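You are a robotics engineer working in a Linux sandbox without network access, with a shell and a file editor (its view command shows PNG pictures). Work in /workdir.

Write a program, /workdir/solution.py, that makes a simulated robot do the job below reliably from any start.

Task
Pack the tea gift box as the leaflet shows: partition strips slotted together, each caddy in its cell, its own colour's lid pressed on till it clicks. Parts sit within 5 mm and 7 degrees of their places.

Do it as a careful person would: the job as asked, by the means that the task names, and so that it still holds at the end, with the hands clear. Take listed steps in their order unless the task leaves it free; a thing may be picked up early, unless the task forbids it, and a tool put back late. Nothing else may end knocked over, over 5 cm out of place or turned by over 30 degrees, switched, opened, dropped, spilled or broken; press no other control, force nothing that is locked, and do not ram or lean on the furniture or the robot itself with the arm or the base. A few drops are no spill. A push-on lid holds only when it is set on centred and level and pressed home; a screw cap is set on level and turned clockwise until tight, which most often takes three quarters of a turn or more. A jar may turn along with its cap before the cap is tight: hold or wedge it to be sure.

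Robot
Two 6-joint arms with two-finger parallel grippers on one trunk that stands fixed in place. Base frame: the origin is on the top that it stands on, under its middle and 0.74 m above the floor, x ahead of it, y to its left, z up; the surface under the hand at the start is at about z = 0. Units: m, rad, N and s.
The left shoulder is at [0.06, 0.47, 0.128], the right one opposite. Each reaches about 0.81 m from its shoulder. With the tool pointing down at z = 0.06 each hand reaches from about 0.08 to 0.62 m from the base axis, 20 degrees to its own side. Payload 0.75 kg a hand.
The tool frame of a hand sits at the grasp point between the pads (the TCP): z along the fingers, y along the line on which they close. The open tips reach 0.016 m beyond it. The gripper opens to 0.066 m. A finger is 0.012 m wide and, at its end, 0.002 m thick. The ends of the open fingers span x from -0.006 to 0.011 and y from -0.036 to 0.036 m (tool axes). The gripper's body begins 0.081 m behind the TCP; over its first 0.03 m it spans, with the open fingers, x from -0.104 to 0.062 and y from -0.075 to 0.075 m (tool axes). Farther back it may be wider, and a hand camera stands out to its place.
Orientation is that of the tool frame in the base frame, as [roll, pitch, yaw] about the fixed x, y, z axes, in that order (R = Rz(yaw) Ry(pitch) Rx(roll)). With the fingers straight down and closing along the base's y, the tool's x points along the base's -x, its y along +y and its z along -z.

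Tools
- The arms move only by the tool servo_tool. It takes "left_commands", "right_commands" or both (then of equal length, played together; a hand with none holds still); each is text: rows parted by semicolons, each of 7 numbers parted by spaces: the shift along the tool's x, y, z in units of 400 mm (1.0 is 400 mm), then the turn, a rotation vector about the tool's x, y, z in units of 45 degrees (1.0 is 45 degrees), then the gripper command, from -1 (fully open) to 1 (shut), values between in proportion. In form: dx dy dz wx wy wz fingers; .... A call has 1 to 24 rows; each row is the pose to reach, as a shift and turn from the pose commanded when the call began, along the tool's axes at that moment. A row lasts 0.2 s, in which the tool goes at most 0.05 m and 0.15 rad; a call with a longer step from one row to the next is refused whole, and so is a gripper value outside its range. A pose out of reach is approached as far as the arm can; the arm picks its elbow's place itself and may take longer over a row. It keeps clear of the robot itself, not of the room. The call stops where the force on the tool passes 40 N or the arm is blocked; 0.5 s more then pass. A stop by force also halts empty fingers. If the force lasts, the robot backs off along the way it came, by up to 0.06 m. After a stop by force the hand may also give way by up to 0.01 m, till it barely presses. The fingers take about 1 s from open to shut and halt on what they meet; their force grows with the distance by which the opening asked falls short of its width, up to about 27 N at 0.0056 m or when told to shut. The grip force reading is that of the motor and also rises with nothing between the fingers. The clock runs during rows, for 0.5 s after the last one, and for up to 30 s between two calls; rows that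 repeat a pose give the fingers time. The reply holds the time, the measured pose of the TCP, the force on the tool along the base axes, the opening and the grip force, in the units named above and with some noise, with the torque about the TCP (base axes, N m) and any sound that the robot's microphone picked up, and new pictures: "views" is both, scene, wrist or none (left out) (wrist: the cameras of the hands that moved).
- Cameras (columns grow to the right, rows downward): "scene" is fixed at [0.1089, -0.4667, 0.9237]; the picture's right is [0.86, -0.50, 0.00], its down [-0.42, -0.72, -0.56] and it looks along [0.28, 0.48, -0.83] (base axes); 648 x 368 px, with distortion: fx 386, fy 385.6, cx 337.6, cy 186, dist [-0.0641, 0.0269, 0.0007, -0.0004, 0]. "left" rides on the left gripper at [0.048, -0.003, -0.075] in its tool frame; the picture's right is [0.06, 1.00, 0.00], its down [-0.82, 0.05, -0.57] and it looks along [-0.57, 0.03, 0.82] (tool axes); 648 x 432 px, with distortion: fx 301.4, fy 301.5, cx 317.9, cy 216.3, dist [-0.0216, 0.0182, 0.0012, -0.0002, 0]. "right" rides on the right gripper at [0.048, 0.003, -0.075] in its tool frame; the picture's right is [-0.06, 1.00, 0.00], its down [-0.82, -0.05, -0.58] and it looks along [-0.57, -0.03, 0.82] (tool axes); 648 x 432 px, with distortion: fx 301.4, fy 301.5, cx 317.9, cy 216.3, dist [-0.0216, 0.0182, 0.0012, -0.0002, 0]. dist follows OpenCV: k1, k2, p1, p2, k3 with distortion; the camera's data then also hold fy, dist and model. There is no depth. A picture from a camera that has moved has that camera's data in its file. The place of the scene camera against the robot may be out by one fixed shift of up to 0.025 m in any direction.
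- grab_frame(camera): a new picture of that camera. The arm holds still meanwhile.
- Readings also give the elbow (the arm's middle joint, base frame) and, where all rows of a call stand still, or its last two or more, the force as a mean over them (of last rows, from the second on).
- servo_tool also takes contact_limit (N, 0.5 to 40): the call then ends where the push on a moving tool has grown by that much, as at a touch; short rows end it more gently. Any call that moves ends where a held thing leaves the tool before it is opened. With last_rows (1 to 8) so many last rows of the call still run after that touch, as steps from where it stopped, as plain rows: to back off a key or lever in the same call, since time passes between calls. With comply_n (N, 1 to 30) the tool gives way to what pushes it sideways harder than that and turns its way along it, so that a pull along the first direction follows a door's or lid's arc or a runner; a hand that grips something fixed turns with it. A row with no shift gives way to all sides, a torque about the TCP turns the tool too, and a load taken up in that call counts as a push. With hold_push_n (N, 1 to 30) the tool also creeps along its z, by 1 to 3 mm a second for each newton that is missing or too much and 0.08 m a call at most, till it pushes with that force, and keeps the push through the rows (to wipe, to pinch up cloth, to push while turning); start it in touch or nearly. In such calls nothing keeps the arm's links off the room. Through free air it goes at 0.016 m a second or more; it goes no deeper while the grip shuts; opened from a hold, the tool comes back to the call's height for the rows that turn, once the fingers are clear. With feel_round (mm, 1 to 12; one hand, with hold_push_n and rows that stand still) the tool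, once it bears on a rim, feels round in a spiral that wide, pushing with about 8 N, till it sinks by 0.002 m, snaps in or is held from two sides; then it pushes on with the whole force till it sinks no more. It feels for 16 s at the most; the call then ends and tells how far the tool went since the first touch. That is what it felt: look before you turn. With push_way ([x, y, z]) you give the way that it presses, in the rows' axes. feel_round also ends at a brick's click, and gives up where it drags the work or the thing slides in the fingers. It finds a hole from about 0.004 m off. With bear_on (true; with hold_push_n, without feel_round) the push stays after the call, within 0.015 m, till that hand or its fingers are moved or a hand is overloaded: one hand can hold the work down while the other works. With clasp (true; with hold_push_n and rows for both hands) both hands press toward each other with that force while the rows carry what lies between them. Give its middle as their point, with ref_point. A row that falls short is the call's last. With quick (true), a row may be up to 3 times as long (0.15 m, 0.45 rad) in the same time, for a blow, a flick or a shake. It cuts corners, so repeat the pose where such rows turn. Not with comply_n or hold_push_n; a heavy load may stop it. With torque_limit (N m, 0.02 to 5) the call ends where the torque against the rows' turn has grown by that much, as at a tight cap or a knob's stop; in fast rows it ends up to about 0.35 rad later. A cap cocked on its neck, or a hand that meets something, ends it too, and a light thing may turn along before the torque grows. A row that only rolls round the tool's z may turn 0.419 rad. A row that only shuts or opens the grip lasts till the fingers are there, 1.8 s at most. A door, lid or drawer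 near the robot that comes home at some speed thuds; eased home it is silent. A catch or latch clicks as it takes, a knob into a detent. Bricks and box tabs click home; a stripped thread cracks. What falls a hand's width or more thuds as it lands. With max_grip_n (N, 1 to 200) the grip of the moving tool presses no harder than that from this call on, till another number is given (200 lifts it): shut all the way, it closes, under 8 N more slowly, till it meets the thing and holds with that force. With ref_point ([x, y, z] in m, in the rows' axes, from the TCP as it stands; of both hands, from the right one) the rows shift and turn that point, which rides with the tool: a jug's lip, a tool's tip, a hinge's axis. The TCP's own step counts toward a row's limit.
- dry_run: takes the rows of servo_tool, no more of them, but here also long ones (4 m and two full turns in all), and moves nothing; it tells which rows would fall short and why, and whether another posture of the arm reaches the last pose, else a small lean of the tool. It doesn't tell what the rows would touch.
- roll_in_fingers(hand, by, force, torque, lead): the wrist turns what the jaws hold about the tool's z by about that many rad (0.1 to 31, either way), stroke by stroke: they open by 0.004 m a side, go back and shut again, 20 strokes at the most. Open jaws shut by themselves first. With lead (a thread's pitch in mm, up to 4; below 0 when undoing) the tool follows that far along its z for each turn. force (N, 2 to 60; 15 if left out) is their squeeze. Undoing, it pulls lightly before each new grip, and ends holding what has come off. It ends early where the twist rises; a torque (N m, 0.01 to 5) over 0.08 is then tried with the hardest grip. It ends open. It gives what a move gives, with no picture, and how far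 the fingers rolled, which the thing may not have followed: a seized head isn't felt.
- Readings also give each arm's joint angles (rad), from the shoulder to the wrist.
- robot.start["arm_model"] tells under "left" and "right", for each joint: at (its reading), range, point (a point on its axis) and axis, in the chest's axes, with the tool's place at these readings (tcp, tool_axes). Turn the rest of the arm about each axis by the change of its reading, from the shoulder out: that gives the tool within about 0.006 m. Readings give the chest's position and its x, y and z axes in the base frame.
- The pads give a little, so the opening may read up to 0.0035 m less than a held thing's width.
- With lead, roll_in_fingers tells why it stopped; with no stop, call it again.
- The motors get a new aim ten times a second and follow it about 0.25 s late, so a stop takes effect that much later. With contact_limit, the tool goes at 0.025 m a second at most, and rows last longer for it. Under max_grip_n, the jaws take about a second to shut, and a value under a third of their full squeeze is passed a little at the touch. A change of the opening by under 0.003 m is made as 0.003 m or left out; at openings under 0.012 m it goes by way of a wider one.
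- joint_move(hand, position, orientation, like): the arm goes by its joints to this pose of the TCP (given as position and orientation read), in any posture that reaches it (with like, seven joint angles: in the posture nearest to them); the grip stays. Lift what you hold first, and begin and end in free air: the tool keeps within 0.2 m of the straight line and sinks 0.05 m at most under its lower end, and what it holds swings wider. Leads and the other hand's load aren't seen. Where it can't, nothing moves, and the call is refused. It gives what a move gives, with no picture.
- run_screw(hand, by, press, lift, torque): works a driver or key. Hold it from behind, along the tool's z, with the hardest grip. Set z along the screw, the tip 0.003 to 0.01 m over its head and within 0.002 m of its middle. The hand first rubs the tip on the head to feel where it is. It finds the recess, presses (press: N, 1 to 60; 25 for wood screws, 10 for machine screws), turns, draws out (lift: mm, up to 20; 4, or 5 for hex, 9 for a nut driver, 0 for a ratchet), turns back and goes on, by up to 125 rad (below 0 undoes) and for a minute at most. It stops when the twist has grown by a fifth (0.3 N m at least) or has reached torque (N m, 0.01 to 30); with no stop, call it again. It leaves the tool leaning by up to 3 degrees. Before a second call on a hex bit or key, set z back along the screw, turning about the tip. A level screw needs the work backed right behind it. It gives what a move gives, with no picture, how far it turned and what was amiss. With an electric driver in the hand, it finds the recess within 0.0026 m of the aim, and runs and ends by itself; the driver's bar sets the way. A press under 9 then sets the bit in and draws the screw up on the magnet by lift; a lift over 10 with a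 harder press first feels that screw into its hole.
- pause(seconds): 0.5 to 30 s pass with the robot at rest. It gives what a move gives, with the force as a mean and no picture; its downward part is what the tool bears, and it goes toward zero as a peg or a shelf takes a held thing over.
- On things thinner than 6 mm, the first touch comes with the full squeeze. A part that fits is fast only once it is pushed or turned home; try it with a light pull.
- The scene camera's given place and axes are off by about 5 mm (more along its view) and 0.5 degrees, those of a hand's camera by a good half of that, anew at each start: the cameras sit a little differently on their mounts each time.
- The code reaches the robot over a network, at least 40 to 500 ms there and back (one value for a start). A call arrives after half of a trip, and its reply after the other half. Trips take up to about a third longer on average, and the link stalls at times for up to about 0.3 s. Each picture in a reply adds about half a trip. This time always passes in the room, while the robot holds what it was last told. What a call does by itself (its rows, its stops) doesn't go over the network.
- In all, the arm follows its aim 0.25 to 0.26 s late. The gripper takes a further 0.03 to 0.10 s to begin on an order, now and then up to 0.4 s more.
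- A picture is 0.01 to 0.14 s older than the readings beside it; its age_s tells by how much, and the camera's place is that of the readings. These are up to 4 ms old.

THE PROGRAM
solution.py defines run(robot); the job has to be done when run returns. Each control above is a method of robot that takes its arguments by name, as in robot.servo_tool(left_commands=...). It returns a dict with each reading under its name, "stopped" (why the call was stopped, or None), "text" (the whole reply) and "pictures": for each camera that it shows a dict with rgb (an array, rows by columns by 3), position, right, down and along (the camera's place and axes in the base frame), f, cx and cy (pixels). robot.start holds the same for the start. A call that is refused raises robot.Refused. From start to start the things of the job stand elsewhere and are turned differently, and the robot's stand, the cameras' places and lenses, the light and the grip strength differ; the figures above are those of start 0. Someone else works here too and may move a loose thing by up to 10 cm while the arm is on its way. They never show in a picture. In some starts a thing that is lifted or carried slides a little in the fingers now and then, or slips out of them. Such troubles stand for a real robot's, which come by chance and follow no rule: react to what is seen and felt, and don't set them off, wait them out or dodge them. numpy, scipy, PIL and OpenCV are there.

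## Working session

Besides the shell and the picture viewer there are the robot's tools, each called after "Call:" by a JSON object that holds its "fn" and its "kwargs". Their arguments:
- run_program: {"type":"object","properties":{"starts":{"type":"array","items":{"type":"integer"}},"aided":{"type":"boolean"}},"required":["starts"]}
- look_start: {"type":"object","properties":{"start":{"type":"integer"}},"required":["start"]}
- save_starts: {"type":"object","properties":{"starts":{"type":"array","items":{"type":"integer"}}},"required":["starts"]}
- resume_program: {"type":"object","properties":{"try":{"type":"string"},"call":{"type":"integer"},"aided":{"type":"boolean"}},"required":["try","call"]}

Start 0 reads:
time: 0.0
left_position: [0.3201, 0.1485, 0.223]
left_orientation: [3.129, -0.009, 3.138]
left_contact_force: [-0.5, 0.2, -0.4]
left_torque: [-0.03, -0.04, 0.0]
left_gripper_width: 0.0659
left_gripper_force: 0.1
left_joint angles: [0.892, 0.195, 0.0, 1.335, 0.0, 1.627, 0.887]
left_elbow: [0.133, 0.379, 0.411]
right_position: [0.3214, -0.1447, 0.2778]
right_orientation: [-3.131, -0.009, -3.136]
right_contact_force: [0.3, 0.2, 0.4]
right_torque: [0.02, 0.02, 0.01]
right_gripper_width: 0.0659
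right_gripper_force: 0.0
right_joint angles: [0.894, 0.239, 0.0, 1.089, 0.0, 1.827, 0.887]
right_elbow: [0.141, -0.3701, 0.4051]
chest position: [0.0002, 0.0001, 0.128]
chest axes: [[1.0, 0.0004, 0.0], [-0.0004, 1.0, 0.0], [0.0, 0.0, 1.0]]
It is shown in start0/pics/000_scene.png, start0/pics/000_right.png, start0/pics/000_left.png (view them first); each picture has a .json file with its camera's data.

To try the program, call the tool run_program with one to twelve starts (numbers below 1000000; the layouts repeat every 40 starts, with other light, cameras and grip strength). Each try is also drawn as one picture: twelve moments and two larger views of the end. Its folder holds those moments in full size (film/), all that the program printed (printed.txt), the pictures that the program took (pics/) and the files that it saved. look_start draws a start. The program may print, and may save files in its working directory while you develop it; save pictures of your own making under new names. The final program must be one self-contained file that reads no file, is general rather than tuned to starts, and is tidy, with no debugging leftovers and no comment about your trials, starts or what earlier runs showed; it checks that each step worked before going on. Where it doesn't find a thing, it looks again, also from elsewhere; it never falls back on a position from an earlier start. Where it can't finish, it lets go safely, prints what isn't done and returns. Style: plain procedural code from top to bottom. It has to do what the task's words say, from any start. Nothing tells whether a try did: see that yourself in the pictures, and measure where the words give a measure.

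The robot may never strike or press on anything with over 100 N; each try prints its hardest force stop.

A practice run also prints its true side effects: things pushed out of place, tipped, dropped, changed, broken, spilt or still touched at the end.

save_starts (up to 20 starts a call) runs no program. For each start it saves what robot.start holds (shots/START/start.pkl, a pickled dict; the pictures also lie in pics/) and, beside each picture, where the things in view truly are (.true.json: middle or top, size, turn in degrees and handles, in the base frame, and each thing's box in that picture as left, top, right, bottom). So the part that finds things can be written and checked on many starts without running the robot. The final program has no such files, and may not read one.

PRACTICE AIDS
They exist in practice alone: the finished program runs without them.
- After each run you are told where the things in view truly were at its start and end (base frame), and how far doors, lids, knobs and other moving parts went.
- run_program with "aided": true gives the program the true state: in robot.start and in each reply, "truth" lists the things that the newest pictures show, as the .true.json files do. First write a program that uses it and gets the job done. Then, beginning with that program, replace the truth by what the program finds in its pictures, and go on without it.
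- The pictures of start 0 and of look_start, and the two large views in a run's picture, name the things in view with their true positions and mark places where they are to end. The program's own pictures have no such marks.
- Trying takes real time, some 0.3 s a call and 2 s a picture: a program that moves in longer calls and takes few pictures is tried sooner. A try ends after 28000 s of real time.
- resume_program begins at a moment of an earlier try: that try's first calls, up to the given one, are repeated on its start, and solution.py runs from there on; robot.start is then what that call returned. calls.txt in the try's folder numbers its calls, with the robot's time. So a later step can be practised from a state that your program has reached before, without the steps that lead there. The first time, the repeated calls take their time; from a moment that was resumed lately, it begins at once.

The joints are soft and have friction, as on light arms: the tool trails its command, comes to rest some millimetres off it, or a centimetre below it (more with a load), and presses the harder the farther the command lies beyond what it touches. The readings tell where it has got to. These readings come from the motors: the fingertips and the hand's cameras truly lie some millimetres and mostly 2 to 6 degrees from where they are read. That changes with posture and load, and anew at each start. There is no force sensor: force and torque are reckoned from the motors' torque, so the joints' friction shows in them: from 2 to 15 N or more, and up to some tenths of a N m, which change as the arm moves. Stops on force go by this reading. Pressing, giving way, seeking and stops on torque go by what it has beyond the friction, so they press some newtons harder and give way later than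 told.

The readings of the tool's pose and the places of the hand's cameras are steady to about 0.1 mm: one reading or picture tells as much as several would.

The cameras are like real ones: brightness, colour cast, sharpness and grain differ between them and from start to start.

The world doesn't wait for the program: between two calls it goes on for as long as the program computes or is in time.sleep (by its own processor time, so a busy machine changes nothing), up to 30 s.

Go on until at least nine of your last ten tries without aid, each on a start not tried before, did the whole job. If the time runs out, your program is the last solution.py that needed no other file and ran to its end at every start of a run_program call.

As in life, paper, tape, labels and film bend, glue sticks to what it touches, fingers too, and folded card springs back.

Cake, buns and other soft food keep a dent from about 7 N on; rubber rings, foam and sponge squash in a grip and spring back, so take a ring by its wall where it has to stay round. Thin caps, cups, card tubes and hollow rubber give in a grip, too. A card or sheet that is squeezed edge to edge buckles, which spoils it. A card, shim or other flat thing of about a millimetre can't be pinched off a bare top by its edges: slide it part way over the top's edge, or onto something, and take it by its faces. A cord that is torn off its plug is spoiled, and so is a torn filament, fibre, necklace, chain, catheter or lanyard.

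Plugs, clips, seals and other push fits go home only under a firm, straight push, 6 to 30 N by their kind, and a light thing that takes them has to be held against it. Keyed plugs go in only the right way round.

```bash
cd /workdir; ls -laR . | head -50; cat start0/pics/*.json; nproc; free -g; python3 -c "import cv2, numpy, scipy; print(cv2.__version__, numpy.__version__, scipy.__version__)"
```

```text
.:
total 16
drwxr-xr-x  4 agent agent 4096 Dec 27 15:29 .
drwxr-xr-x 22 root  root  4096 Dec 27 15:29 ..
drwxr-xr-x  2 agent agent 4096 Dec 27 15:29 pics
drwxr-xr-x  3 agent agent 4096 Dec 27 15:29 start0

./pics:
total 8
drwxr-xr-x 2 agent agent 4096 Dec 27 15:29 .
drwxr-xr-x 4 agent agent 4096 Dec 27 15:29 ..

./start0:
total 12
drwxr-xr-x 3 agent agent 4096 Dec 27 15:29 .
drwxr-xr-x 4 agent agent 4096 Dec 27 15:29 ..
drwxr-xr-x 2 agent agent 4096 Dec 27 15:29 pics

./start0/pics:
total 1068
drwxr-xr-x 2 agent agent   4096 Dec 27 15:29 .
drwxr-xr-x 3 agent agent   4096 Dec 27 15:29 ..
-rw-r--r-- 1 agent agent    276 Jan  1  1970 000_left.json
-rw-r--r-- 1 agent agent 341362 Jan  1  1970 000_left.png
-rw-r--r-- 1 agent agent    277 Jan  1  1970 000_right.json
-rw-r--r-- 1 agent agent 343110 Jan  1  1970 000_right.png
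-rw-r--r-- 1 agent agent    276 Jan  1  1970 000_scene.json
-rw-r--r-- 1 agent agent 381853 Jan  1  1970 000_scene.png
{"position": [0.2731, 0.1449, 0.2981], "right": [-0.0556, 0.9983, 0.012], "down": [0.8208, 0.0389, 0.5699], "along": [0.5684, 0.0415, -0.8217], "f": 301.4, "cx": 317.9, "cy": 216.3, "fy": 301.5, "dist": [-0.0216, 0.0182, 0.0012, -0.0002, 0], "model": "radial", "age_s": 0.022}{"position": [0.2751, -0.1413, 0.3524], "right": [0.054, 0.9985, -0.0118], "down": [0.8208, -0.0377, 0.57], "along": [0.5687, -0.0405, -0.8216], "f": 301.4, "cx": 317.9, "cy": 216.3, "fy": 301.5, "dist": [-0.0216, 0.0182, 0.0012, -0.0002, 0], "model": "radial", "age_s": 0.014}{"position": [0.1089, -0.4667, 0.9237], "right": [0.8637, -0.504, 0.0], "down": [-0.4192, -0.7182, -0.5554], "along": [0.2799, 0.4797, -0.8316], "f": 386.0, "cx": 337.6, "cy": 186.0, "fy": 385.6, "dist": [-0.0641, 0.0269, 0.0007, -0.0004, 0], "model": "radial", "age_s": 0.03}2
               total        used        free      shared  buff/cache   available
Mem:               3           0           3           0           0           3
Swap:              0           0           0
4.12.0 2.3.5 1.16.1
```

View /workdir/start0/pics/000_scene.png

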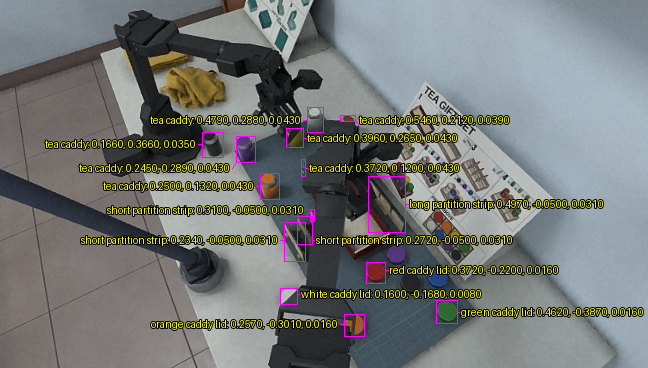

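View /workdir/start0/pics/000_right.png

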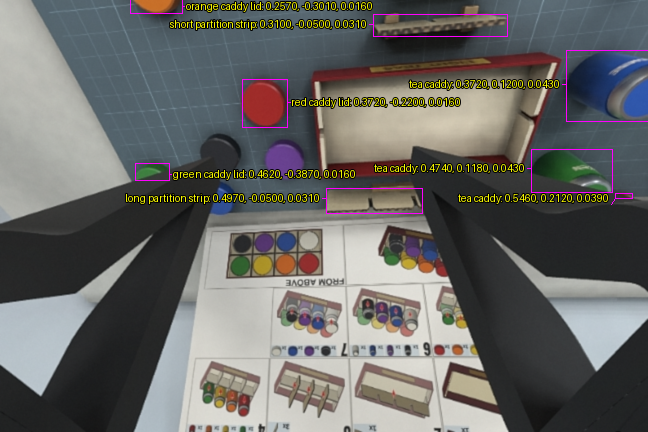

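View /workdir/start0/pics/000_left.png

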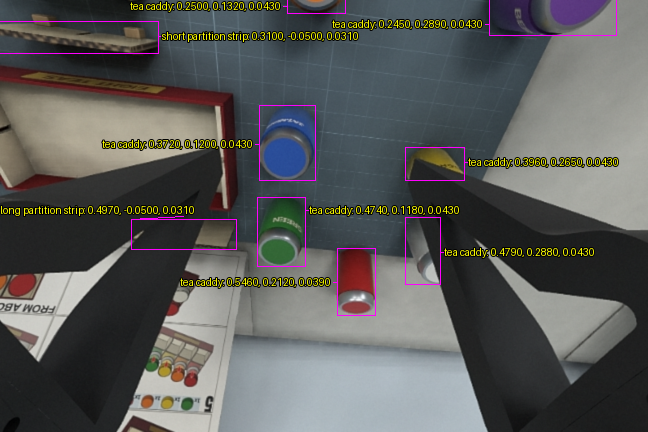

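Call:
{"fn": "save_starts", "kwargs": {"starts": [0,1,2,3,4,5,6,7,8,9,10,11,12,13,14,15,16,17,18,19]}}

```text
shots/0: start.pkl, pics/000_scene.true.json, pics/000_right.true.json, pics/000_left.true.json
shots/1: start.pkl, pics/000_scene.true.json, pics/000_right.true.json, pics/000_left.true.json
shots/2: start.pkl, pics/000_scene.true.json, pics/000_right.true.json, pics/000_left.true.json
shots/3: start.pkl, pics/000_scene.true.json, pics/000_right.true.json, pics/000_left.true.json
shots/4: start.pkl, pics/000_scene.true.json, pics/000_right.true.json, pics/000_left.true.json
shots/5: start.pkl, pics/000_scene.true.json, pics/000_right.true.json, pics/000_left.true.json
shots/6: start.pkl, pics/000_scene.true.json, pics/000_right.true.json, pics/000_left.true.json
shots/7: start.pkl, pics/000_scene.true.json, pics/000_right.true.json, pics/000_left.true.json
shots/8: start.pkl, pics/000_scene.true.json, pics/000_right.true.json, pics/000_left.true.json
shots/9: start.pkl, pics/000_scene.true.json, pics/000_right.true.json, pics/000_left.true.json
shots/10: start.pkl, pics/000_scene.true.json, pics/000_right.true.json, pics/000_left.true.json
shots/11: start.pkl, pics/000_scene.true.json, pics/000_right.true.json, pics/000_left.true.json
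shots/12: start.pkl, pics/000_scene.true.json, pics/000_right.true.json, pics/000_left.true.json
shots/13: start.pkl, pics/000_scene.true.json, pics/000_right.true.json, pics/000_left.true.json
shots/14: start.pkl, pics/000_scene.true.json, pics/000_right.true.json, pics/000_left.true.json
shots/15: start.pkl, pics/000_scene.true.json, pics/000_right.true.json, pics/000_left.true.json
shots/16: start.pkl, pics/000_scene.true.json, pics/000_right.true.json, pics/000_left.true.json
shots/17: start.pkl, pics/000_scene.true.json, pics/000_right.true.json, pics/000_left.true.json
shots/18: start.pkl, pics/000_scene.true.json, pics/000_right.true.json, pics/000_left.true.json
shots/19: start.pkl, pics/000_scene.true.json, pics/000_right.true.json, pics/000_left.true.json
```

Call:
{"fn": "look_start", "kwargs": {"start": 1}}

```text
time: 0.0
left_position: [0.3207, 0.1461, 0.2231]
left_orientation: [3.129, -0.009, 3.136]
left_contact_force: [0.4, -0.2, -0.8]
left_torque: [-0.02, 0.0, 0.0]
left_gripper_width: 0.0659
left_gripper_force: 0.0
left_joint angles: [0.894, 0.206, 0.0, 1.321, 0.0, 1.63, 0.887]
left_elbow: [0.135, 0.3771, 0.4099]
right_position: [0.3179, -0.153, 0.2232]
right_orientation: [-3.129, -0.009, -3.136]
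right_contact_force: [0.1, 0.5, 0.0]
right_torque: [0.0, -0.03, -0.02]
right_gripper_width: 0.0659
right_gripper_force: 0.0
right_joint angles: [0.888, 0.18, 0.0, 1.358, 0.0, 1.62, 0.883]
right_elbow: [0.131, -0.3831, 0.413]
chest position: [-0.0001, -0.0, 0.128]
chest axes: [[1.0, 0.0, 0.0], [0.0, 1.0, 0.0], [0.0, 0.0, 1.0]]
pictures: runs/002_start1/pics/000_scene.png, runs/002_start1/pics/000_right.png, runs/002_start1/pics/000_left.png
```

```bash
cd /workdir; ls -R shots/0 runs; cat shots/0/pics/000_scene.true.json; echo; cat shots/0/pics/000_right.true.json; python3 -c "
import pickle
d=pickle.load(open('shots/0/start.pkl','rb'))
for k,v in d.items():
    if k=='pictures':
        for c,p in v.items(): print(c,{a:(b if a!='rgb' else b.shape) for a,b in p.items()})
    else: print(k,repr(v))
"
```

```text
runs:
002_start1

runs/002_start1:
pics

runs/002_start1/pics:
000_left.json
000_left.png
000_right.json
000_right.png
000_scene.json
000_scene.png

shots/0:
pics
start.pkl

shots/0/pics:
000_left.json
000_left.png
000_left.true.json
000_right.json
000_right.png
000_right.true.json
000_scene.json
000_scene.png
000_scene.true.json
{"time_s": 0.0, "things": [{"name": "long partition strip", "centre": [0.497, -0.05, 0.031], "size": [0.218, 0.004, 0.046], "yaw": -90.0, "tilt": 0, "foot_top_z": [0.008, 0.054], "box": [368, 176, 405, 232]}, {"name": "short partition strip", "centre": [0.234, -0.05, 0.031], "size": [0.103, 0.004, 0.046], "yaw": -90.0, "tilt": 0, "foot_top_z": [0.008, 0.054], "box": [284, 222, 305, 261]}, {"name": "short partition strip", "centre": [0.272, -0.05, 0.031], "size": [0.103, 0.004, 0.046], "yaw": -90.0, "tilt": 0, "foot_top_z": [0.008, 0.054], "box": [297, 216, 312, 244]}, {"name": "short partition strip", "centre": [0.31, -0.05, 0.031], "size":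 [0.103, 0.004, 0.046], "yaw": -90.0, "tilt": 0, "foot_top_z": [0.008, 0.054], "box": [310, 209, 314, 221]}, {"name": "tea caddy", "centre": [0.546, 0.212, 0.039], "size": [0.046, 0.046, 0.07], "yaw": 67.0, "tilt": 14, "foot_top_z": [-0.002, 0.08], "box": [340, 115, 355, 121]}, {"name": "tea caddy", "centre": [0.25, 0.132, 0.043], "size": [0.046, 0.046, 0.07], "yaw": 33.0, "tilt": 0, "foot_top_z": [0.008, 0.078], "box": [260, 173, 279, 199]}, {"name": "tea caddy", "centre": [0.396, 0.265, 0.043], "size": [0.046, 0.046, 0.07], "yaw": -111.0, "tilt": 0, "foot_top_z": [0.008, 0.078], "box": [286, 128, 303, 147]}, {"name": "tea caddy", "centre": [0.474, 0.118, 0.043], "size": [0.046, 0.046, 0.07], "yaw": -110.0, "tilt": 0, "foot_top_z": [0.008, 0.078]}, {"name": "tea caddy", "centre": [0.479, 0.288, 0.043], "size": [0.046, 0.046, 0.07], "yaw": 65.0, "tilt": 0, "foot_top_z": [0.008, 0.078], "box": [307, 107, 323, 132]}, {"name": "tea caddy", "centre": [0.372, 0.12, 0.043], "size": [0.046, 0.046, 0.07], "yaw": -78.0, "tilt": 0, "foot_top_z": [0.008, 0.078], "box": [301, 159, 305, 176]}, {"name": "tea caddy", "centre": [0.245, 0.289, 0.043], "size": [0.046, 0.046, 0.07], "yaw": 71.0, "tilt": 0, "foot_top_z": [0.008, 0.078], "box": [236, 136, 255, 162]}, {"name": "tea caddy", "centre": [0.166, 0.366, 0.035], "size": [0.046, 0.046, 0.07], "yaw": 159.0, "tilt": 0, "foot_top_z": [0.0, 0.07], "box": [202, 132, 223, 157]}, {"name": "red caddy lid", "centre": [0.372, -0.22, 0.016], "size": [0.047, 0.047, 0.016], "yaw": -90.0, "tilt": 0, "foot_top_z": [0.008, 0.024], "box": [366, 262, 385, 283]}, {"name": "orange caddy lid", "centre": [0.257, -0.301, 0.016], "size": [0.047, 0.047, 0.016], "yaw": 14.0, "tilt": 0, "foot_top_z": [0.008, 0.024], "box": [344, 314, 364, 336]}, {"name": "green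 caddy lid", "centre": [0.462, -0.387, 0.016], "size": [0.047, 0.047, 0.016], "yaw": -55.0, "tilt": 0, "foot_top_z": [0.008, 0.024], "box": [436, 300, 457, 323]}, {"name": "white caddy lid", "centre": [0.16, -0.168, 0.008], "size": [0.047, 0.047, 0.016], "yaw": 2.0, "tilt": 0, "foot_top_z": [0.0, 0.016], "box": [280, 288, 297, 304]}]}
{"time_s": 0.0, "things": [{"name": "long partition strip", "centre": [0.497, -0.05, 0.031], "size": [0.218, 0.004, 0.046], "yaw": -90.0, "tilt": 0, "foot_top_z": [0.008, 0.054], "box": [326, 188, 422, 213]}, {"name": "short partition strip", "centre": [0.234, -0.05, 0.031], "size": [0.103, 0.004, 0.046], "yaw": -90.0, "tilt": 0, "foot_top_z": [0.008, 0.054]}, {"name": "short partition strip", "centre": [0.272, -0.05, 0.031], "size": [0.103, 0.004, 0.046], "yaw": -90.0, "tilt": 0, "foot_top_z": [0.008, 0.054]}, {"name": "short partition strip", "centre": [0.31, -0.05, 0.031], "size": [0.103, 0.004, 0.046], "yaw": -90.0, "tilt": 0, "foot_top_z": [0.008, 0.054], "box": [373, 14, 507, 36]}, {"name": "tea caddy", "centre": [0.546, 0.212, 0.039], "size": [0.046, 0.046, 0.07], "yaw": 67.0, "tilt": 14, "foot_top_z": [-0.002, 0.08], "box": [615, 193, 632, 198]}, {"name": "tea caddy", "centre": [0.25, 0.132, 0.043], "size": [0.046, 0.046, 0.07], "yaw": 33.0, "tilt": 0, "foot_top_z": [0.008, 0.078]}, {"name": "tea caddy", "centre": [0.396, 0.265, 0.043], "size": [0.046, 0.046, 0.07], "yaw": -111.0, "tilt": 0, "foot_top_z": [0.008, 0.078]}, {"name": "tea caddy", "centre": [0.474, 0.118, 0.043], "size": [0.046, 0.046, 0.07], "yaw": -110.0, "tilt": 0, "foot_top_z": [0.008, 0.078], "box": [531, 149, 612, 192]}, {"name": "tea caddy", "centre": [0.479, 0.288, 0.043], "size": [0.046, 0.046, 0.07], "yaw": 65.0, "tilt": 0, "foot_top_z": [0.008, 0.078]}, {"name":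 "tea caddy", "centre": [0.372, 0.12, 0.043], "size": [0.046, 0.046, 0.07], "yaw": -78.0, "tilt": 0, "foot_top_z": [0.008, 0.078], "box": [566, 50, 651, 121]}, {"name": "tea caddy", "centre": [0.245, 0.289, 0.043], "size": [0.046, 0.046, 0.07], "yaw": 71.0, "tilt": 0, "foot_top_z": [0.008, 0.078]}, {"name": "tea caddy", "centre": [0.166, 0.366, 0.035], "size": [0.046, 0.046, 0.07], "yaw": 159.0, "tilt": 0, "foot_top_z": [0.0, 0.07]}, {"name": "red caddy lid", "centre": [0.372, -0.22, 0.016], "size": [0.047, 0.047, 0.016], "yaw": -90.0, "tilt": 0, "foot_top_z": [0.008, 0.024], "box": [242, 79, 287, 127]}, {"name": "orange caddy lid", "centre": [0.257, -0.301, 0.016], "size": [0.047, 0.047, 0.016], "yaw": 14.0, "tilt": 0, "foot_top_z": [0.008, 0.024], "box": [130, -5, 182, 13]}, {"name": "green caddy lid", "centre": [0.462, -0.387, 0.016], "size": [0.047, 0.047, 0.016], "yaw": -55.0, "tilt": 0, "foot_top_z": [0.008, 0.024], "box": [135, 163, 169, 180]}, {"name": "white caddy lid", "centre": [0.16, -0.168, 0.008], "size": [0.047, 0.047, 0.016], "yaw": 2.0, "tilt": 0, "foot_top_z": [0.0, 0.016]}]}stopped None
text 'time: 0.0\nleft_position: [0.3201, 0.1485, 0.223]\nleft_orientation: [3.129, -0.009, 3.138]\nleft_contact_force: [-0.5, 0.2, -0.4]\nleft_torque: [-0.03, -0.04, 0.0]\nleft_gripper_width: 0.0659\nleft_gripper_force: 0.1\nleft_joint angles: [0.892, 0.195, 0.0, 1.335, 0.0, 1.627, 0.887]\nleft_elbow: [0.133, 0.379, 0.411]\nright_position: [0.3214, -0.1447, 0.2778]\nright_orientation: [-3.131, -0.009, -3.136]\nright_contact_force: [0.3, 0.2, 0.4]\nright_torque: [0.02, 0.02, 0.01]\nright_gripper_width: 0.0659\nright_gripper_force: 0.0\nright_joint angles: [0.894, 0.239, 0.0, 1.089, 0.0, 1.827, 0.887]\nright_elbow: [0.141, -0.3701, 0.4051]\nchest position: [0.0002, 0.0001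, 0.128]\nchest axes: [[1.0, 0.0004, 0.0], [-0.0004, 1.0, 0.0], [0.0, 0.0, 1.0]]'
time 0.0
left_position [0.3201, 0.1485, 0.223]
left_orientation [3.129, -0.009, 3.138]
left_contact_force [-0.5, 0.2, -0.4]
left_torque [-0.03, -0.04, 0.0]
left_gripper_width 0.0659
left_gripper_force 0.1
left_joint angles [0.892, 0.195, 0.0, 1.335, 0.0, 1.627, 0.887]
left_elbow [0.133, 0.379, 0.411]
right_position [0.3214, -0.1447, 0.2778]
right_orientation [-3.131, -0.009, -3.136]
right_contact_force [0.3, 0.2, 0.4]
right_torque [0.02, 0.02, 0.01]
right_gripper_width 0.0659
right_gripper_force 0.0
right_joint angles [0.894, 0.239, 0.0, 1.089, 0.0, 1.827, 0.887]
right_elbow [0.141, -0.3701, 0.4051]
chest position [0.0002, 0.0001, 0.128]
chest axes [[1.0, 0.0004, 0.0], [-0.0004, 1.0, 0.0], [0.0, 0.0, 1.0]]
scene {'position': array([ 0.1089, -0.4667,  0.9237]), 'right': array([ 0.8637, -0.504 ,  0.    ]), 'down': array([-0.4192, -0.7182, -0.5554]), 'along': array([ 0.2799,  0.4797, -0.8316]), 'f': 386.0, 'cx': 337.6, 'cy': 186.0, 'fy': 385.6, 'dist': array([-0.0641,  0.0269,  0.0007, -0.0004,  0.    ]), 'model': 'radial', 'age_s': 0.03, 'rgb': (368, 648, 3)}
right {'position': array([ 0.2751, -0.1413,  0.3524]), 'right': array([ 0.054 ,  0.9985, -0.0118]), 'down': array([ 0.8208, -0.0377,  0.57  ]), 'along': array([ 0.5687, -0.0405, -0.8216]), 'f': 301.4, 'cx': 317.9, 'cy': 216.3, 'fy': 301.5, 'dist': array([-0.0216,  0.0182,  0.0012, -0.0002,  0.    ]), 'model': 'radial', 'age_s': 0.014, 'rgb': (432, 648, 3)}
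left {'position': array([0.2731, 0.1449, 0.2981]), 'right': array([-0.0556,  0.9983,  0.012 ]), 'down': array([0.8208, 0.0389, 0.5699]), 'along': array([ 0.5684,  0.0415, -0.8217]), 'f': 301.4, 'cx': 317.9, 'cy': 216.3, 'fy': 301.5, 'dist': array([-0.0216,  0.0182,  0.0012, -0.0002,  0.    ]), 'model': 'radial', 'age_s': 0.022, 'rgb': (432, 648, 3)}
arm_model {'left': {'at': [0.89117, 0.19565, 0.0, 1.33483, -0.00017, 1.62665, 0.88628], 'range': [[-3.05433, 3.05433], [-1.81514, 1.22173], [0.0, 0.0], [0.03491, 3.10669], [-3.05433, 3.05433], [-1.8326, 2.19911], [-3.05433, 3.05433]], 'point': [[0.06, 0.47, -0.048], [0.06, 0.47, 0.0], [0.06, 0.47, 0.0], [0.1334, 0.3792, 0.2827], [0.259, 0.2238, 0.2908], [0.3218, 0.1461, 0.2948], [0.3208, 0.1473, 0.1901]], 'axis': [[0.0, 0.0, -1.0], [0.7778, 0.6285, 0.0], [0.0, 0.0, 0.0], [0.7778, 0.6285, 0.0], [-0.628, 0.7771, -0.0404], [0.7778, 0.6285, 0.0001], [0.0096, -0.0121, 0.9999]], 'slides': [False, False, False, False, False, False, False], 'tcp': [0.3199, 0.1485, 0.0951], 'tool_axes': [[-1.0, 0.004, 0.0089], [0.0041, 0.9999, 0.0121], [-0.0088, 0.0121, -0.9999]]}, 'right': {'at': [0.89343, 0.23876, 0.0, 1.08978, 0.00035, 1.82771, 0.88715], 'range': [[-3.05433, 3.05433], [-1.81514, 1.22173], [0.0, 0.0], [0.03491, 3.10669], [-3.05433, 3.05433], [-1.8326, 2.19911], [-3.05433, 3.05433]], 'point': [[0.06, -0.47, -0.048], [0.06, -0.47, 0.0], [0.06, -0.47, 0.0], [0.1407, -0.3696, 0.2774], [0.2624, -0.2183, 0.3254], [0.3233, -0.1427, 0.3494], [0.3223, -0.1439, 0.2447]], 'axis': [[0.0, 0.0, 1.0], [-0.7792, 0.6268, 0.0], [0.0, 0.0, 0.0], [-0.7792, 0.6268, 0.0], [0.6085, 0.7565, 0.2399], [-0.7793, 0.6267, 0.0004], [-0.0094, -0.0111, -0.9999]], 'slides': [False, False, False, False, False, False, False], 'tcp': [0.3215, -0.1449, 0.1497], 'tool_axes':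 [[-0.9999, -0.0055, 0.0087], [-0.0056, 0.9999, -0.0111], [-0.0086, -0.0111, -0.9999]]}}
```

View /workdir/runs/002_start1/pics/000_scene.png

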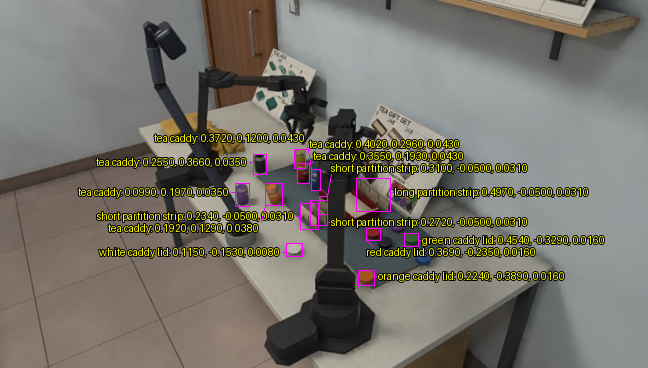

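Call:
{"fn": "save_starts", "kwargs": {"starts": [20,21,22,23,24,25,26,27,28,29,30,31,32,33,34,35,36,37,38,39]}}

```text
shots/20: start.pkl, pics/000_scene.true.json, pics/000_right.true.json, pics/000_left.true.json
shots/21: start.pkl, pics/000_scene.true.json, pics/000_right.true.json, pics/000_left.true.json
shots/22: start.pkl, pics/000_scene.true.json, pics/000_right.true.json, pics/000_left.true.json
shots/23: start.pkl, pics/000_scene.true.json, pics/000_right.true.json, pics/000_left.true.json
shots/24: start.pkl, pics/000_scene.true.json, pics/000_right.true.json, pics/000_left.true.json
shots/25: start.pkl, pics/000_scene.true.json, pics/000_right.true.json, pics/000_left.true.json
shots/26: start.pkl, pics/000_scene.true.json, pics/000_right.true.json, pics/000_left.true.json
shots/27: start.pkl, pics/000_scene.true.json, pics/000_right.true.json, pics/000_left.true.json
shots/28: start.pkl, pics/000_scene.true.json, pics/000_right.true.json, pics/000_left.true.json
shots/29: start.pkl, pics/000_scene.true.json, pics/000_right.true.json, pics/000_left.true.json
shots/30: start.pkl, pics/000_scene.true.json, pics/000_right.true.json, pics/000_left.true.json
shots/31: start.pkl, pics/000_scene.true.json, pics/000_right.true.json, pics/000_left.true.json
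shots/32: start.pkl, pics/000_scene.true.json, pics/000_right.true.json, pics/000_left.true.json
shots/33: start.pkl, pics/000_scene.true.json, pics/000_right.true.json, pics/000_left.true.json
shots/34: start.pkl, pics/000_scene.true.json, pics/000_right.true.json, pics/000_left.true.json
shots/35: start.pkl, pics/000_scene.true.json, pics/000_right.true.json, pics/000_left.true.json
shots/36: start.pkl, pics/000_scene.true.json, pics/000_right.true.json, pics/000_left.true.json
shots/37: start.pkl, pics/000_scene.true.json, pics/000_right.true.json, pics/000_left.true.json
shots/38: start.pkl, pics/000_scene.true.json, pics/000_right.true.json, pics/000_left.true.json
shots/39: start.pkl, pics/000_scene.true.json, pics/000_right.true.json, pics/000_left.true.json
```

```bash
cd /workdir; mkdir -p tmp dev; cat > dev/summ.py <<'E'
import json,pickle,sys,os,numpy as np
for s in range(40):
    if not os.path.exists(f'shots/{s}'): continue
    d=pickle.load(open(f'shots/{s}/start.pkl','rb'))
    T={}
    for c in ['scene','left','right']:
        for t in json.load(open(f'shots/{s}/pics/000_{c}.true.json'))['things']:
            T[(t['name'],tuple(t['centre']))]=t
    p=d['pictures']['scene']
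    print(s,'cam',p['position'],p['along'],p['f'],p['rgb'].shape,'L',d['left_position'],'R',d['right_position'])
    print('   strips',[(t['centre'],t['yaw'],t['tilt']) for t in T.values() if 'strip' in t['name']])
    print('   caddies',[(t['centre'],t['tilt']) for t in T.values() if t['name']=='tea caddy'])
    print('   lids',[(t['name'].split()[0],t['centre'],t['tilt']) for t in T.values() if 'lid' in t['name']])
    print('   other',[(t['name'],t['centre'],t['size'],t['yaw']) for t in T.values() if 'lid' not in t['name'] and 'strip' not in t['name'] and t['name']!='tea caddy'])
E
python3 dev/summ.py | head -100
```

```text
0 cam [ 0.1089 -0.4667  0.9237] [ 0.2799  0.4797 -0.8316] 386.0 (368, 648, 3) L [0.3201, 0.1485, 0.223] R [0.3214, -0.1447, 0.2778]
   strips [([0.497, -0.05, 0.031], -90.0, 0), ([0.234, -0.05, 0.031], -90.0, 0), ([0.272, -0.05, 0.031], -90.0, 0), ([0.31, -0.05, 0.031], -90.0, 0)]
   caddies [([0.546, 0.212, 0.039], 14), ([0.25, 0.132, 0.043], 0), ([0.396, 0.265, 0.043], 0), ([0.474, 0.118, 0.043], 0), ([0.479, 0.288, 0.043], 0), ([0.372, 0.12, 0.043], 0), ([0.245, 0.289, 0.043], 0), ([0.166, 0.366, 0.035], 0)]
   lids [('red', [0.372, -0.22, 0.016], 0), ('orange', [0.257, -0.301, 0.016], 0), ('green', [0.462, -0.387, 0.016], 0), ('white', [0.16, -0.168, 0.008], 0)]
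   other []
1 cam [-0.4621 -1.227   1.0218] [ 0.4731  0.6992 -0.536 ] 486.3 (368, 648, 3) L [0.3207, 0.1461, 0.2231] R [0.3179, -0.153, 0.2232]
   strips [([0.497, -0.05, 0.031], -90.0, 0), ([0.234, -0.05, 0.031], -90.0, 0), ([0.272, -0.05, 0.031], -90.0, 0), ([0.31, -0.05, 0.031], -90.0, 0)]
   caddies [([0.355, 0.193, 0.043], 0), ([0.192, 0.129, 0.038], 12), ([0.402, 0.296, 0.043], 0), ([0.474, 0.134, 0.043], 0), ([0.515, 0.209, 0.043], 0), ([0.372, 0.12, 0.043], 0), ([0.099, 0.197, 0.035], 0), ([0.255, 0.366, 0.035], 0)]
   lids [('red', [0.369, -0.235, 0.016], 0), ('orange', [0.224, -0.389, 0.016], 0), ('green', [0.454, -0.329, 0.016], 0), ('white', [0.115, -0.153, 0.008], 0)]
   other []
2 cam [0.1294 0.4869 0.8696] [ 0.1959 -0.4686 -0.8614] 382.3 (368, 648, 3) L [0.3307, 0.1223, 0.2225] R [0.3153, -0.1579, 0.2562]
   strips [([0.497, -0.05, 0.031], -90.0, 0), ([0.234, -0.05, 0.031], -90.0, 0), ([0.272, -0.05, 0.031], -90.0, 0), ([0.31, -0.05, 0.031], -90.0, 0)]
   caddies [([0.372, 0.196, 0.043], 0), ([0.175, 0.115, 0.023], 90), ([0.375, 0.305, 0.043], 0), ([0.452, 0.12, 0.043], 0), ([0.49, 0.19, 0.043], 0), ([0.372, 0.12, 0.043], 0), ([0.284, 0.212, 0.043], 0), ([0.276, 0.365, 0.035], 0)]
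   lids [('red', [0.372, -0.22, 0.016], 0), ('orange', [0.265, -0.387, 0.016], 0), ('yellow', [0.214, -0.28, 0.015], 19), ('green', [0.479, -0.283, 0.016], 0)]
   other []
3 cam [0.099  0.4484 0.8596] [ 0.2334 -0.4668 -0.853 ] 415.4 (368, 648, 3) L [0.3483, 0.0547, 0.2217] R [0.3656, -0.1993, 0.2235]
   strips [([0.497, -0.05, 0.031], -90.0, 0), ([0.234, -0.05, 0.031], -90.0, 0), ([0.272, -0.05, 0.031], -90.0, 0), ([0.31, -0.05, 0.031], -90.0, 0)]
   caddies [([0.372, 0.196, 0.043], 0), ([0.166, 0.11, 0.035], 0), ([0.416, 0.298, 0.043], 0), ([0.444, 0.136, 0.043], 0), ([0.456, 0.215, 0.043], 0), ([0.372, 0.12, 0.043], 0), ([0.195, 0.311, 0.039], 13), ([0.115, 0.187, 0.035], 0)]
   lids [('red', [0.372, -0.22, 0.016], 0), ('orange', [0.199, -0.275, 0.013], 11), ('yellow', [0.198, -0.356, 0.012], 11), ('green', [0.378, -0.417, 0.016], 0)]
   other []
4 cam [-0.2485  0.9794  1.2737] [ 0.3732 -0.5838 -0.7211] 486.3 (368, 648, 3) L [0.3215, 0.1449, 0.2231] R [0.3326, -0.1163, 0.2226]
   strips [([0.497, 0.0, 0.031], -90.0, 0), ([0.234, 0.0, 0.031], -90.0, 0), ([0.272, 0.0, 0.031], -90.0, 0), ([0.31, 0.0, 0.031], -90.0, 0)]
   caddies [([0.46, 0.339, 0.043], 0), ([0.218, 0.154, 0.043], 0), ([0.461, 0.246, 0.043], 0), ([0.452, 0.17, 0.043], 0), ([0.582, 0.258, 0.023], 90), ([0.377, 0.198, 0.043], 0), ([0.242, 0.316, 0.043], 0), ([0.292, 0.246, 0.043], 0)]
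   lids [('red', [0.372, -0.17, 0.016], 0), ('orange', [0.226, -0.144, 0.016], 0), ('yellow', [0.261, -0.264, 0.016], 0), ('green', [0.485, -0.235, 0.016], 0)]
   other []
5 cam [0.1477 0.7576 0.6025] [ 0.2724 -0.7503 -0.6024] 409.1 (368, 648, 3) L [0.3028, 0.1819, 0.255] R [0.3344, -0.1112, 0.223]
   strips [([0.497, 0.05, 0.031], -90.0, 0), ([0.234, 0.05, 0.031], -90.0, 0), ([0.272, 0.05, 0.031], -90.0, 0), ([0.31, 0.05, 0.031], -90.0, 0)]
   caddies [([0.359, 0.365, 0.043], 0), ([0.163, 0.252, 0.023], 90), ([0.445, 0.406, 0.043], 0), ([0.454, 0.251, 0.043], 0), ([0.578, 0.309, 0.023], 90), ([0.376, 0.244, 0.043], 0), ([0.289, 0.312, 0.043], 0), ([0.157, 0.349, 0.035], 0)]
   lids [('red', [0.372, -0.12, 0.016], 0), ('orange', [0.253, -0.192, 0.016], 0), ('yellow', [0.26, -0.049, 0.016], 0), ('green', [0.442, -0.249, 0.016], 0)]
   other []
6 cam [-0.0272 -0.7502  1.1165] [ 0.314   0.5312 -0.7869] 471.2 (368, 648, 3) L [0.3362, 0.1046, 0.2221] R [0.3258, -0.1336, 0.2231]
   strips [([0.497, -0.05, 0.031], -90.0, 0), ([0.234, -0.05, 0.031], -90.0, 0), ([0.272, -0.05, 0.031], -90.0, 0), ([0.31, -0.05, 0.031], -90.0, 0)]
   caddies [([0.479, 0.273, 0.043], 0), ([0.231, 0.11, 0.043], 0), ([0.329, 0.303, 0.043], 0), ([0.455, 0.134, 0.043], 0), ([0.452, 0.196, 0.043], 0), ([0.379, 0.104, 0.043], 0), ([0.223, 0.232, 0.043], 0), ([0.252, 0.318, 0.043], 0)]
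   lids [('red', [0.372, -0.22, 0.016], 0), ('yellow', [0.209, -0.393, 0.014], 16), ('green', [0.522, -0.316, 0.016], 0), ('white', [0.129, -0.275, 0.008], 0)]
   other []
7 cam [-0.5878 -1.0422  1.1011] [ 0.5285  0.6075 -0.5929] 486.3 (368, 648, 3) L [0.32, 0.1488, 0.275] R [0.3382, -0.1009, 0.2218]
   strips [([0.447, 0.0, 0.031], -90.0, 0), ([0.184, 0.0, 0.031], -90.0, 0), ([0.222, 0.0, 0.031], -90.0, 0), ([0.26, 0.0, 0.031], -90.0, 0)]
   caddies [([0.305, 0.238, 0.043], 0), ([0.148, 0.181, 0.039], 15), ([0.383, 0.357, 0.043], 0), ([0.428, 0.179, 0.043], 0), ([0.454, 0.267, 0.043], 0), ([0.322, 0.17, 0.043], 0), ([0.183, 0.262, 0.043], 0), ([0.124, 0.336, 0.023], 90)]
   lids [('red', [0.331, -0.158, 0.016], 0), ('orange', [0.227, -0.353, 0.016], 0), ('yellow', [0.241, -0.148, 0.016], 0), ('green', [0.349, -0.389, 0.014], 15)]
   other []
8 cam [-0.3694 -0.7468  1.4153] [ 0.4163  0.4636 -0.7821] 486.3 (368, 648, 3) L [0.3538, 0.2223, 0.2436] R [0.3302, -0.1246, 0.2228]
   strips [([0.497, 0.05, 0.031], -90.0, 0), ([0.234, 0.05, 0.031], -90.0, 0), ([0.272, 0.05, 0.031], -90.0, 0), ([0.31, 0.05, 0.031], -90.0, 0)]
   caddies [([0.384, 0.312, 0.043], 0), ([0.168, 0.225, 0.035], 0), ([0.441, 0.387, 0.043], 0), ([0.452, 0.22, 0.043], 0), ([0.452, 0.296, 0.043], 0), ([0.372, 0.22, 0.043], 0), ([0.243, 0.393, 0.043], 0), ([0.257, 0.47, 0.035], 0)]
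   lids [('red', [0.368, -0.142, 0.016], 0), ('orange', [0.284, -0.081, 0.016], 0), ('yellow', [0.129, -0.105, 0.008], 0), ('green', [0.357, -0.324, 0.016], 0)]
   other []
9 cam [-0.2147 -0.9773  1.4267] [ 0.3323  0.5758 -0.747 ] 486.3 (368, 648, 3) L [0.3656, 0.2009, 0.2228] R [0.3329, -0.1159, 0.2612]
   strips [([0.497, 0.0, 0.031], -90.0, 0), ([0.234, 0.0, 0.031], -90.0, 0), ([0.272, 0.0, 0.031], -90.0, 0), ([0.31, 0.0, 0.031], -90.0, 0)]
   caddies [([0.374, 0.293, 0.043], 0), ([0.144, 0.203, 0.035], 0), ([0.345, 0.375, 0.043], 0), ([0.452, 0.17, 0.043], 0), ([0.473, 0.282, 0.043], 0), ([0.372, 0.17, 0.043], 0), ([0.232, 0.428, 0.023], 90), ([0.238, 0.281, 0.043], 0)]
   lids [('red', [0.372, -0.17, 0.016], 0), ('orange', [0.083, -0.091, 0.008], 0), ('yellow', [0.235, -0.258, 0.016], 0), ('green', [0.503, -0.257, 0.016], 0)]
   other []
10 cam [-0.1624 -0.5382  0.6823] [ 0.5187  0.5546 -0.6507] 434.8 (368, 648, 3) L [0.3097, 0.1701, 0.263] R [0.3259, -0.135, 0.2542]
   strips [([0.497, 0.0, 0.031], -90.0, 0), ([0.234, 0.0, 0.031], -90.0, 0), ([0.272, 0.0, 0.031], -90.0, 0), ([0.31, 0.0, 0.031], -90.0, 0)]
   caddies [([0.372, 0.246, 0.043], 0), ([0.292, 0.17, 0.043], 0), ([0.461, 0.311, 0.043], 0), ([0.478, 0.166, 0.043], 0), ([0.359, 0.313, 0.043], 0), ([0.372, 0.17, 0.043], 0), ([0.282, 0.357, 0.043], 0), ([0.192, 0.294, 0.035], 0)]
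   lids [('red', [0.338, -0.189, 0.016], 0), ('orange', [0.203, -0.306, 0.013], 13), ('yellow', [0.302, -0.392, 0.013], 14), ('green', [0.438, -0.265, 0.016], 0)]
   other []
11 cam [-0.2645 -0.9293  1.4146] [ 0.3211  0.5335 -0.7824] 486.3 (368, 648, 3) L [0.3496, 0.2289, 0.2453] R [0.3316, -0.1211, 0.2224]
   strips [([0.447, 0.0, 0.031], -90.0, 0), ([0.184, 0.0, 0.031], -90.0, 0), ([0.222, 0.0, 0.031], -90.0, 0), ([0.26, 0.0, 0.031], -90.0, 0)]
   caddies [([0.403, 0.291, 0.043], 0), ([0.195, 0.176, 0.043], 0), ([0.357, 0.367, 0.043], 0), ([0.439, 0.177, 0.043], 0), ([0.518, 0.297, 0.023], 90), ([0.322, 0.17, 0.043], 0), ([0.236, 0.43, 0.023], 90), ([0.062, 0.264, 0.035], 0)]
   lids [('red', [0.322, -0.17, 0.016], 0), ('orange', [0.205, -0.337, 0.016], 0), ('yellow', [0.218, -0.223, 0.016], 0), ('green', [0.297, -0.33, 0.016], 0)]
   other []
12 cam [-0.3122 -0.9243  1.3615] [ 0.3871  0.5446 -0.744 ] 486.3 (368, 648, 3) L [0.3156, 0.1574, 0.2231] R [0.3447, -0.0725, 0.2432]
   strips [([0.497, 0.0, 0.031], -90.0, 0), ([0.234, 0.0, 0.031], -90.0, 0), ([0.272, 0.0, 0.031], -90.0, 0), ([0.31, 0.0, 0.031], -90.0, 0)]
   caddies [([0.358, 0.286, 0.043], 0), ([0.159, 0.14, 0.035], 0), ([0.432, 0.364, 0.043], 0), ([0.485, 0.209, 0.043], 0), ([0.58, 0.286, 0.023], 90), ([0.372, 0.17, 0.043], 0), ([0.24, 0.338, 0.043], 0), ([0.166, 0.244, 0.035], 0)]
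   lids [('red', [0.372, -0.17, 0.016], 0), ('orange', [0.223, -0.388, 0.013], 12), ('yellow', [0.069, -0.085, 0.008], 0), ('green', [0.481, -0.345, 0.016], 0)]
   other []
13 cam [-7.0000e-04 -2.8180e-01  1.3346e+00] [ 0.2675  0.188  -0.945 ] 476.4 (368, 648, 3) L [0.3311, 0.1211, 0.2227] R [0.3258, -0.1358, 0.2225]
   strips [([0.497, -0.05, 0.031], -90.0, 0), ([0.234, -0.05, 0.031], -90.0, 0), ([0.272, -0.05, 0.031], -90.0, 0), ([0.31, -0.05, 0.031], -90.0, 0)]
   caddies [([0.486, 0.303, 0.043], 0), ([0.234, 0.084, 0.043], 0), ([0.34, 0.199, 0.043], 0), ([0.467, 0.116, 0.043], 0), ([0.493, 0.221, 0.043], 0), ([0.362, 0.126, 0.043], 0), ([0.168, 0.261, 0.023], 90), ([0.174, 0.215, 0.035], 0)]
   lids [('red', [0.372, -0.22, 0.016], 0), ('orange', [0.226, -0.166, 0.016], 0), ('yellow', [0.133, -0.333, 0.008], 0), ('green', [0.419, -0.358, 0.016], 0)]
   other []
14 cam [-0.1044 -0.4478  0.898 ] [ 0.3794  0.4209 -0.824 ] 398.1 (368, 648, 3) L [0.3226, 0.1436, 0.2772] R [0.3965, -0.4696, 0.273]
   strips [([0.447, 0.0, 0.031], -90.0, 0), ([0.184, 0.0, 0.031], -90.0, 0), ([0.222, 0.0, 0.031], -90.0, 0), ([0.26, 0.0, 0.031], -90.0, 0)]
   caddies [([0.322, 0.257, 0.043], 0), ([0.23, 0.203, 0.043], 0), ([0.526, 0.253, 0.023], 90), ([0.402, 0.17, 0.043], 0), ([0.405, 0.319, 0.043], 0), ([0.329, 0.178, 0.043], 0), ([0.192, 0.431, 0.023], 90), ([0.102, 0.252, 0.023], 90)]
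   lids [('red', [0.322, -0.17, 0.016], 0), ('orange', [0.233, -0.133, 0.016], 0), ('yellow', [0.172, -0.214, 0.016], 0), ('green', [0.359, -0.269, 0.016], 0)]
   other []
15 cam [-0.1871 -0.5889  1.1533] [ 0.4175  0.406  -0.8129] 479.0 (368, 648, 3) L [0.3161, 0.158, 0.2828] R [0.3624, -0.2063, 0.2236]
   strips [([0.497, -0.05, 0.031], -90.0, 0), ([0.234, -0.05, 0.031], -90.0, 0), ([0.272, -0.05, 0.031], -90.0, 0), ([0.31, -0.05, 0.031], -90.0, 0)]
   caddies [([0.516, 0.234, 0.043], 0), ([0.183, 0.174, 0.035], 0), ([0.373, 0.309, 0.043], 0), ([0.452, 0.12, 0.043], 0), ([0.439, 0.237, 0.043], 0), ([0.357, 0.115, 0.043], 0), ([0.26, 0.196, 0.043], 0), ([0.263, 0.355, 0.038], 12)]
   lids [('red', [0.372, -0.22, 0.016], 0), ('orange', [0.294, -0.422, 0.016], 0), ('yellow', [0.11, -0.299, 0.008], 0), ('green', [0.425, -0.29, 0.016], 0)]
   other []
16 cam [-0.2793 -0.7848  1.5203] [ 0.3578  0.4411 -0.823 ] 486.3 (368, 648, 3) L [0.3262, 0.1339, 0.2233] R [0.3288, -0.1282, 0.2224]
   strips [([0.497, -0.05, 0.031], -90.0, 0), ([0.234, -0.05, 0.031], -90.0, 0), ([0.272, -0.05, 0.031], -90.0, 0), ([0.31, -0.05, 0.031], -90.0, 0)]
   caddies [([0.567, 0.222, 0.023], 90), ([0.173, 0.118, 0.035], 0), ([0.423, 0.3, 0.043], 0), ([0.452, 0.12, 0.043], 0), ([0.452, 0.196, 0.043], 0), ([0.372, 0.12, 0.043], 0), ([0.162, 0.358, 0.035], 0), ([0.236, 0.209, 0.043], 0)]
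   lids [('red', [0.372, -0.22, 0.016], 0), ('orange', [0.215, -0.411, 0.014], 16), ('yellow', [0.165, -0.254, 0.008], 0), ('green', [0.505, -0.355, 0.016], 0)]
   other []
17 cam [-0.3906 -0.9271  1.3093] [ 0.4227  0.5442 -0.7247] 486.3 (368, 648, 3) L [0.3603, 0.2108, 0.223] R [0.3472, -0.0623, 0.2218]
   strips [([0.497, 0.0, 0.031], -90.0, 0), ([0.234, 0.0, 0.031], -90.0, 0), ([0.272, 0.0, 0.031], -90.0, 0), ([0.31, 0.0, 0.031], -90.0, 0)]
   caddies [([0.343, 0.282, 0.043], 0), ([0.292, 0.17, 0.043], 0), ([0.378, 0.355, 0.043], 0), ([0.451, 0.207, 0.043], 0), ([0.454, 0.347, 0.043], 0), ([0.372, 0.17, 0.043], 0), ([0.245, 0.331, 0.043], 0), ([0.232, 0.244, 0.043], 0)]
   lids [('red', [0.372, -0.17, 0.016], 0), ('orange', [0.308, -0.232, 0.016], 0), ('yellow', [0.287, -0.391, 0.013], 14), ('green', [0.469, -0.331, 0.016], 0)]
   other []
18 cam [-0.3082 -0.522   1.1276] [ 0.4419  0.3916 -0.8071] 486.3 (368, 648, 3) L [0.3241, 0.1376, 0.2223] R [0.3423, -0.085, 0.2224]
   strips [([0.447, 0.0, 0.031], -90.0, 0), ([0.184, 0.0, 0.031], -90.0, 0), ([0.222, 0.0, 0.031], -90.0, 0), ([0.26, 0.0, 0.031], -90.0, 0)]
   caddies [([0.34, 0.24, 0.043], 0), ([0.171, 0.161, 0.043], 0), ([0.427, 0.347, 0.043], 0), ([0.402, 0.17, 0.043], 0), ([0.343, 0.31, 0.043], 0), ([0.309, 0.158, 0.043], 0), ([0.223, 0.402, 0.039], 13), ([0.221, 0.279, 0.043], 0)]
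   lids [('red', [0.322, -0.17, 0.016], 0), ('orange', [0.083, -0.114, 0.008], 0), ('yellow', [0.207, -0.352, 0.016], 0), ('green', [0.448, -0.245, 0.016], 0)]
   other []
19 cam [-0.2629  0.9729  1.4126] [ 0.3281 -0.525  -0.7853] 486.3 (368, 648, 3) L [0.3537, 0.2212, 0.2228] R [0.3338, -0.1117, 0.2224]
   strips [([0.497, 0.0, 0.031], -90.0, 0), ([0.234, 0.0, 0.031], -90.0, 0), ([0.272, 0.0, 0.031], -90.0, 0), ([0.31, 0.0, 0.031], -90.0, 0)]
   caddies [([0.356, 0.345, 0.043], 0), ([0.302, 0.161, 0.043], 0), ([0.452, 0.326, 0.043], 0), ([0.452, 0.17, 0.043], 0), ([0.477, 0.242, 0.043], 0), ([0.375, 0.153, 0.043], 0), ([0.281, 0.424, 0.023], 90), ([0.165, 0.237, 0.023], 90)]
   lids [('red', [0.38, -0.163, 0.016], 0), ('orange', [0.257, -0.363, 0.016], 0), ('yellow', [0.291, -0.105, 0.016], 0), ('green', [0.412, -0.246, 0.016], 0)]
   other []Traceback (most recent call last):
  File "/workdir/dev/summ.py", line 13, in <module>
    print('   lids',[(t['name'].split()[0],t['centre'],t['tilt']) for t in T.values() if 'lid' in t['name']])
    ~~~~~^^^^^^^^^^^^^^^^^^^^^^^^^^^^^^^^^^^^^^^^^^^^^^^^^^^^^^^^^^^^^^^^^^^^^^^^^^^^^^^^^^^^^^^^^^^^^^^^^^^^
BrokenPipeError: [Errno 32] Broken pipe
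```

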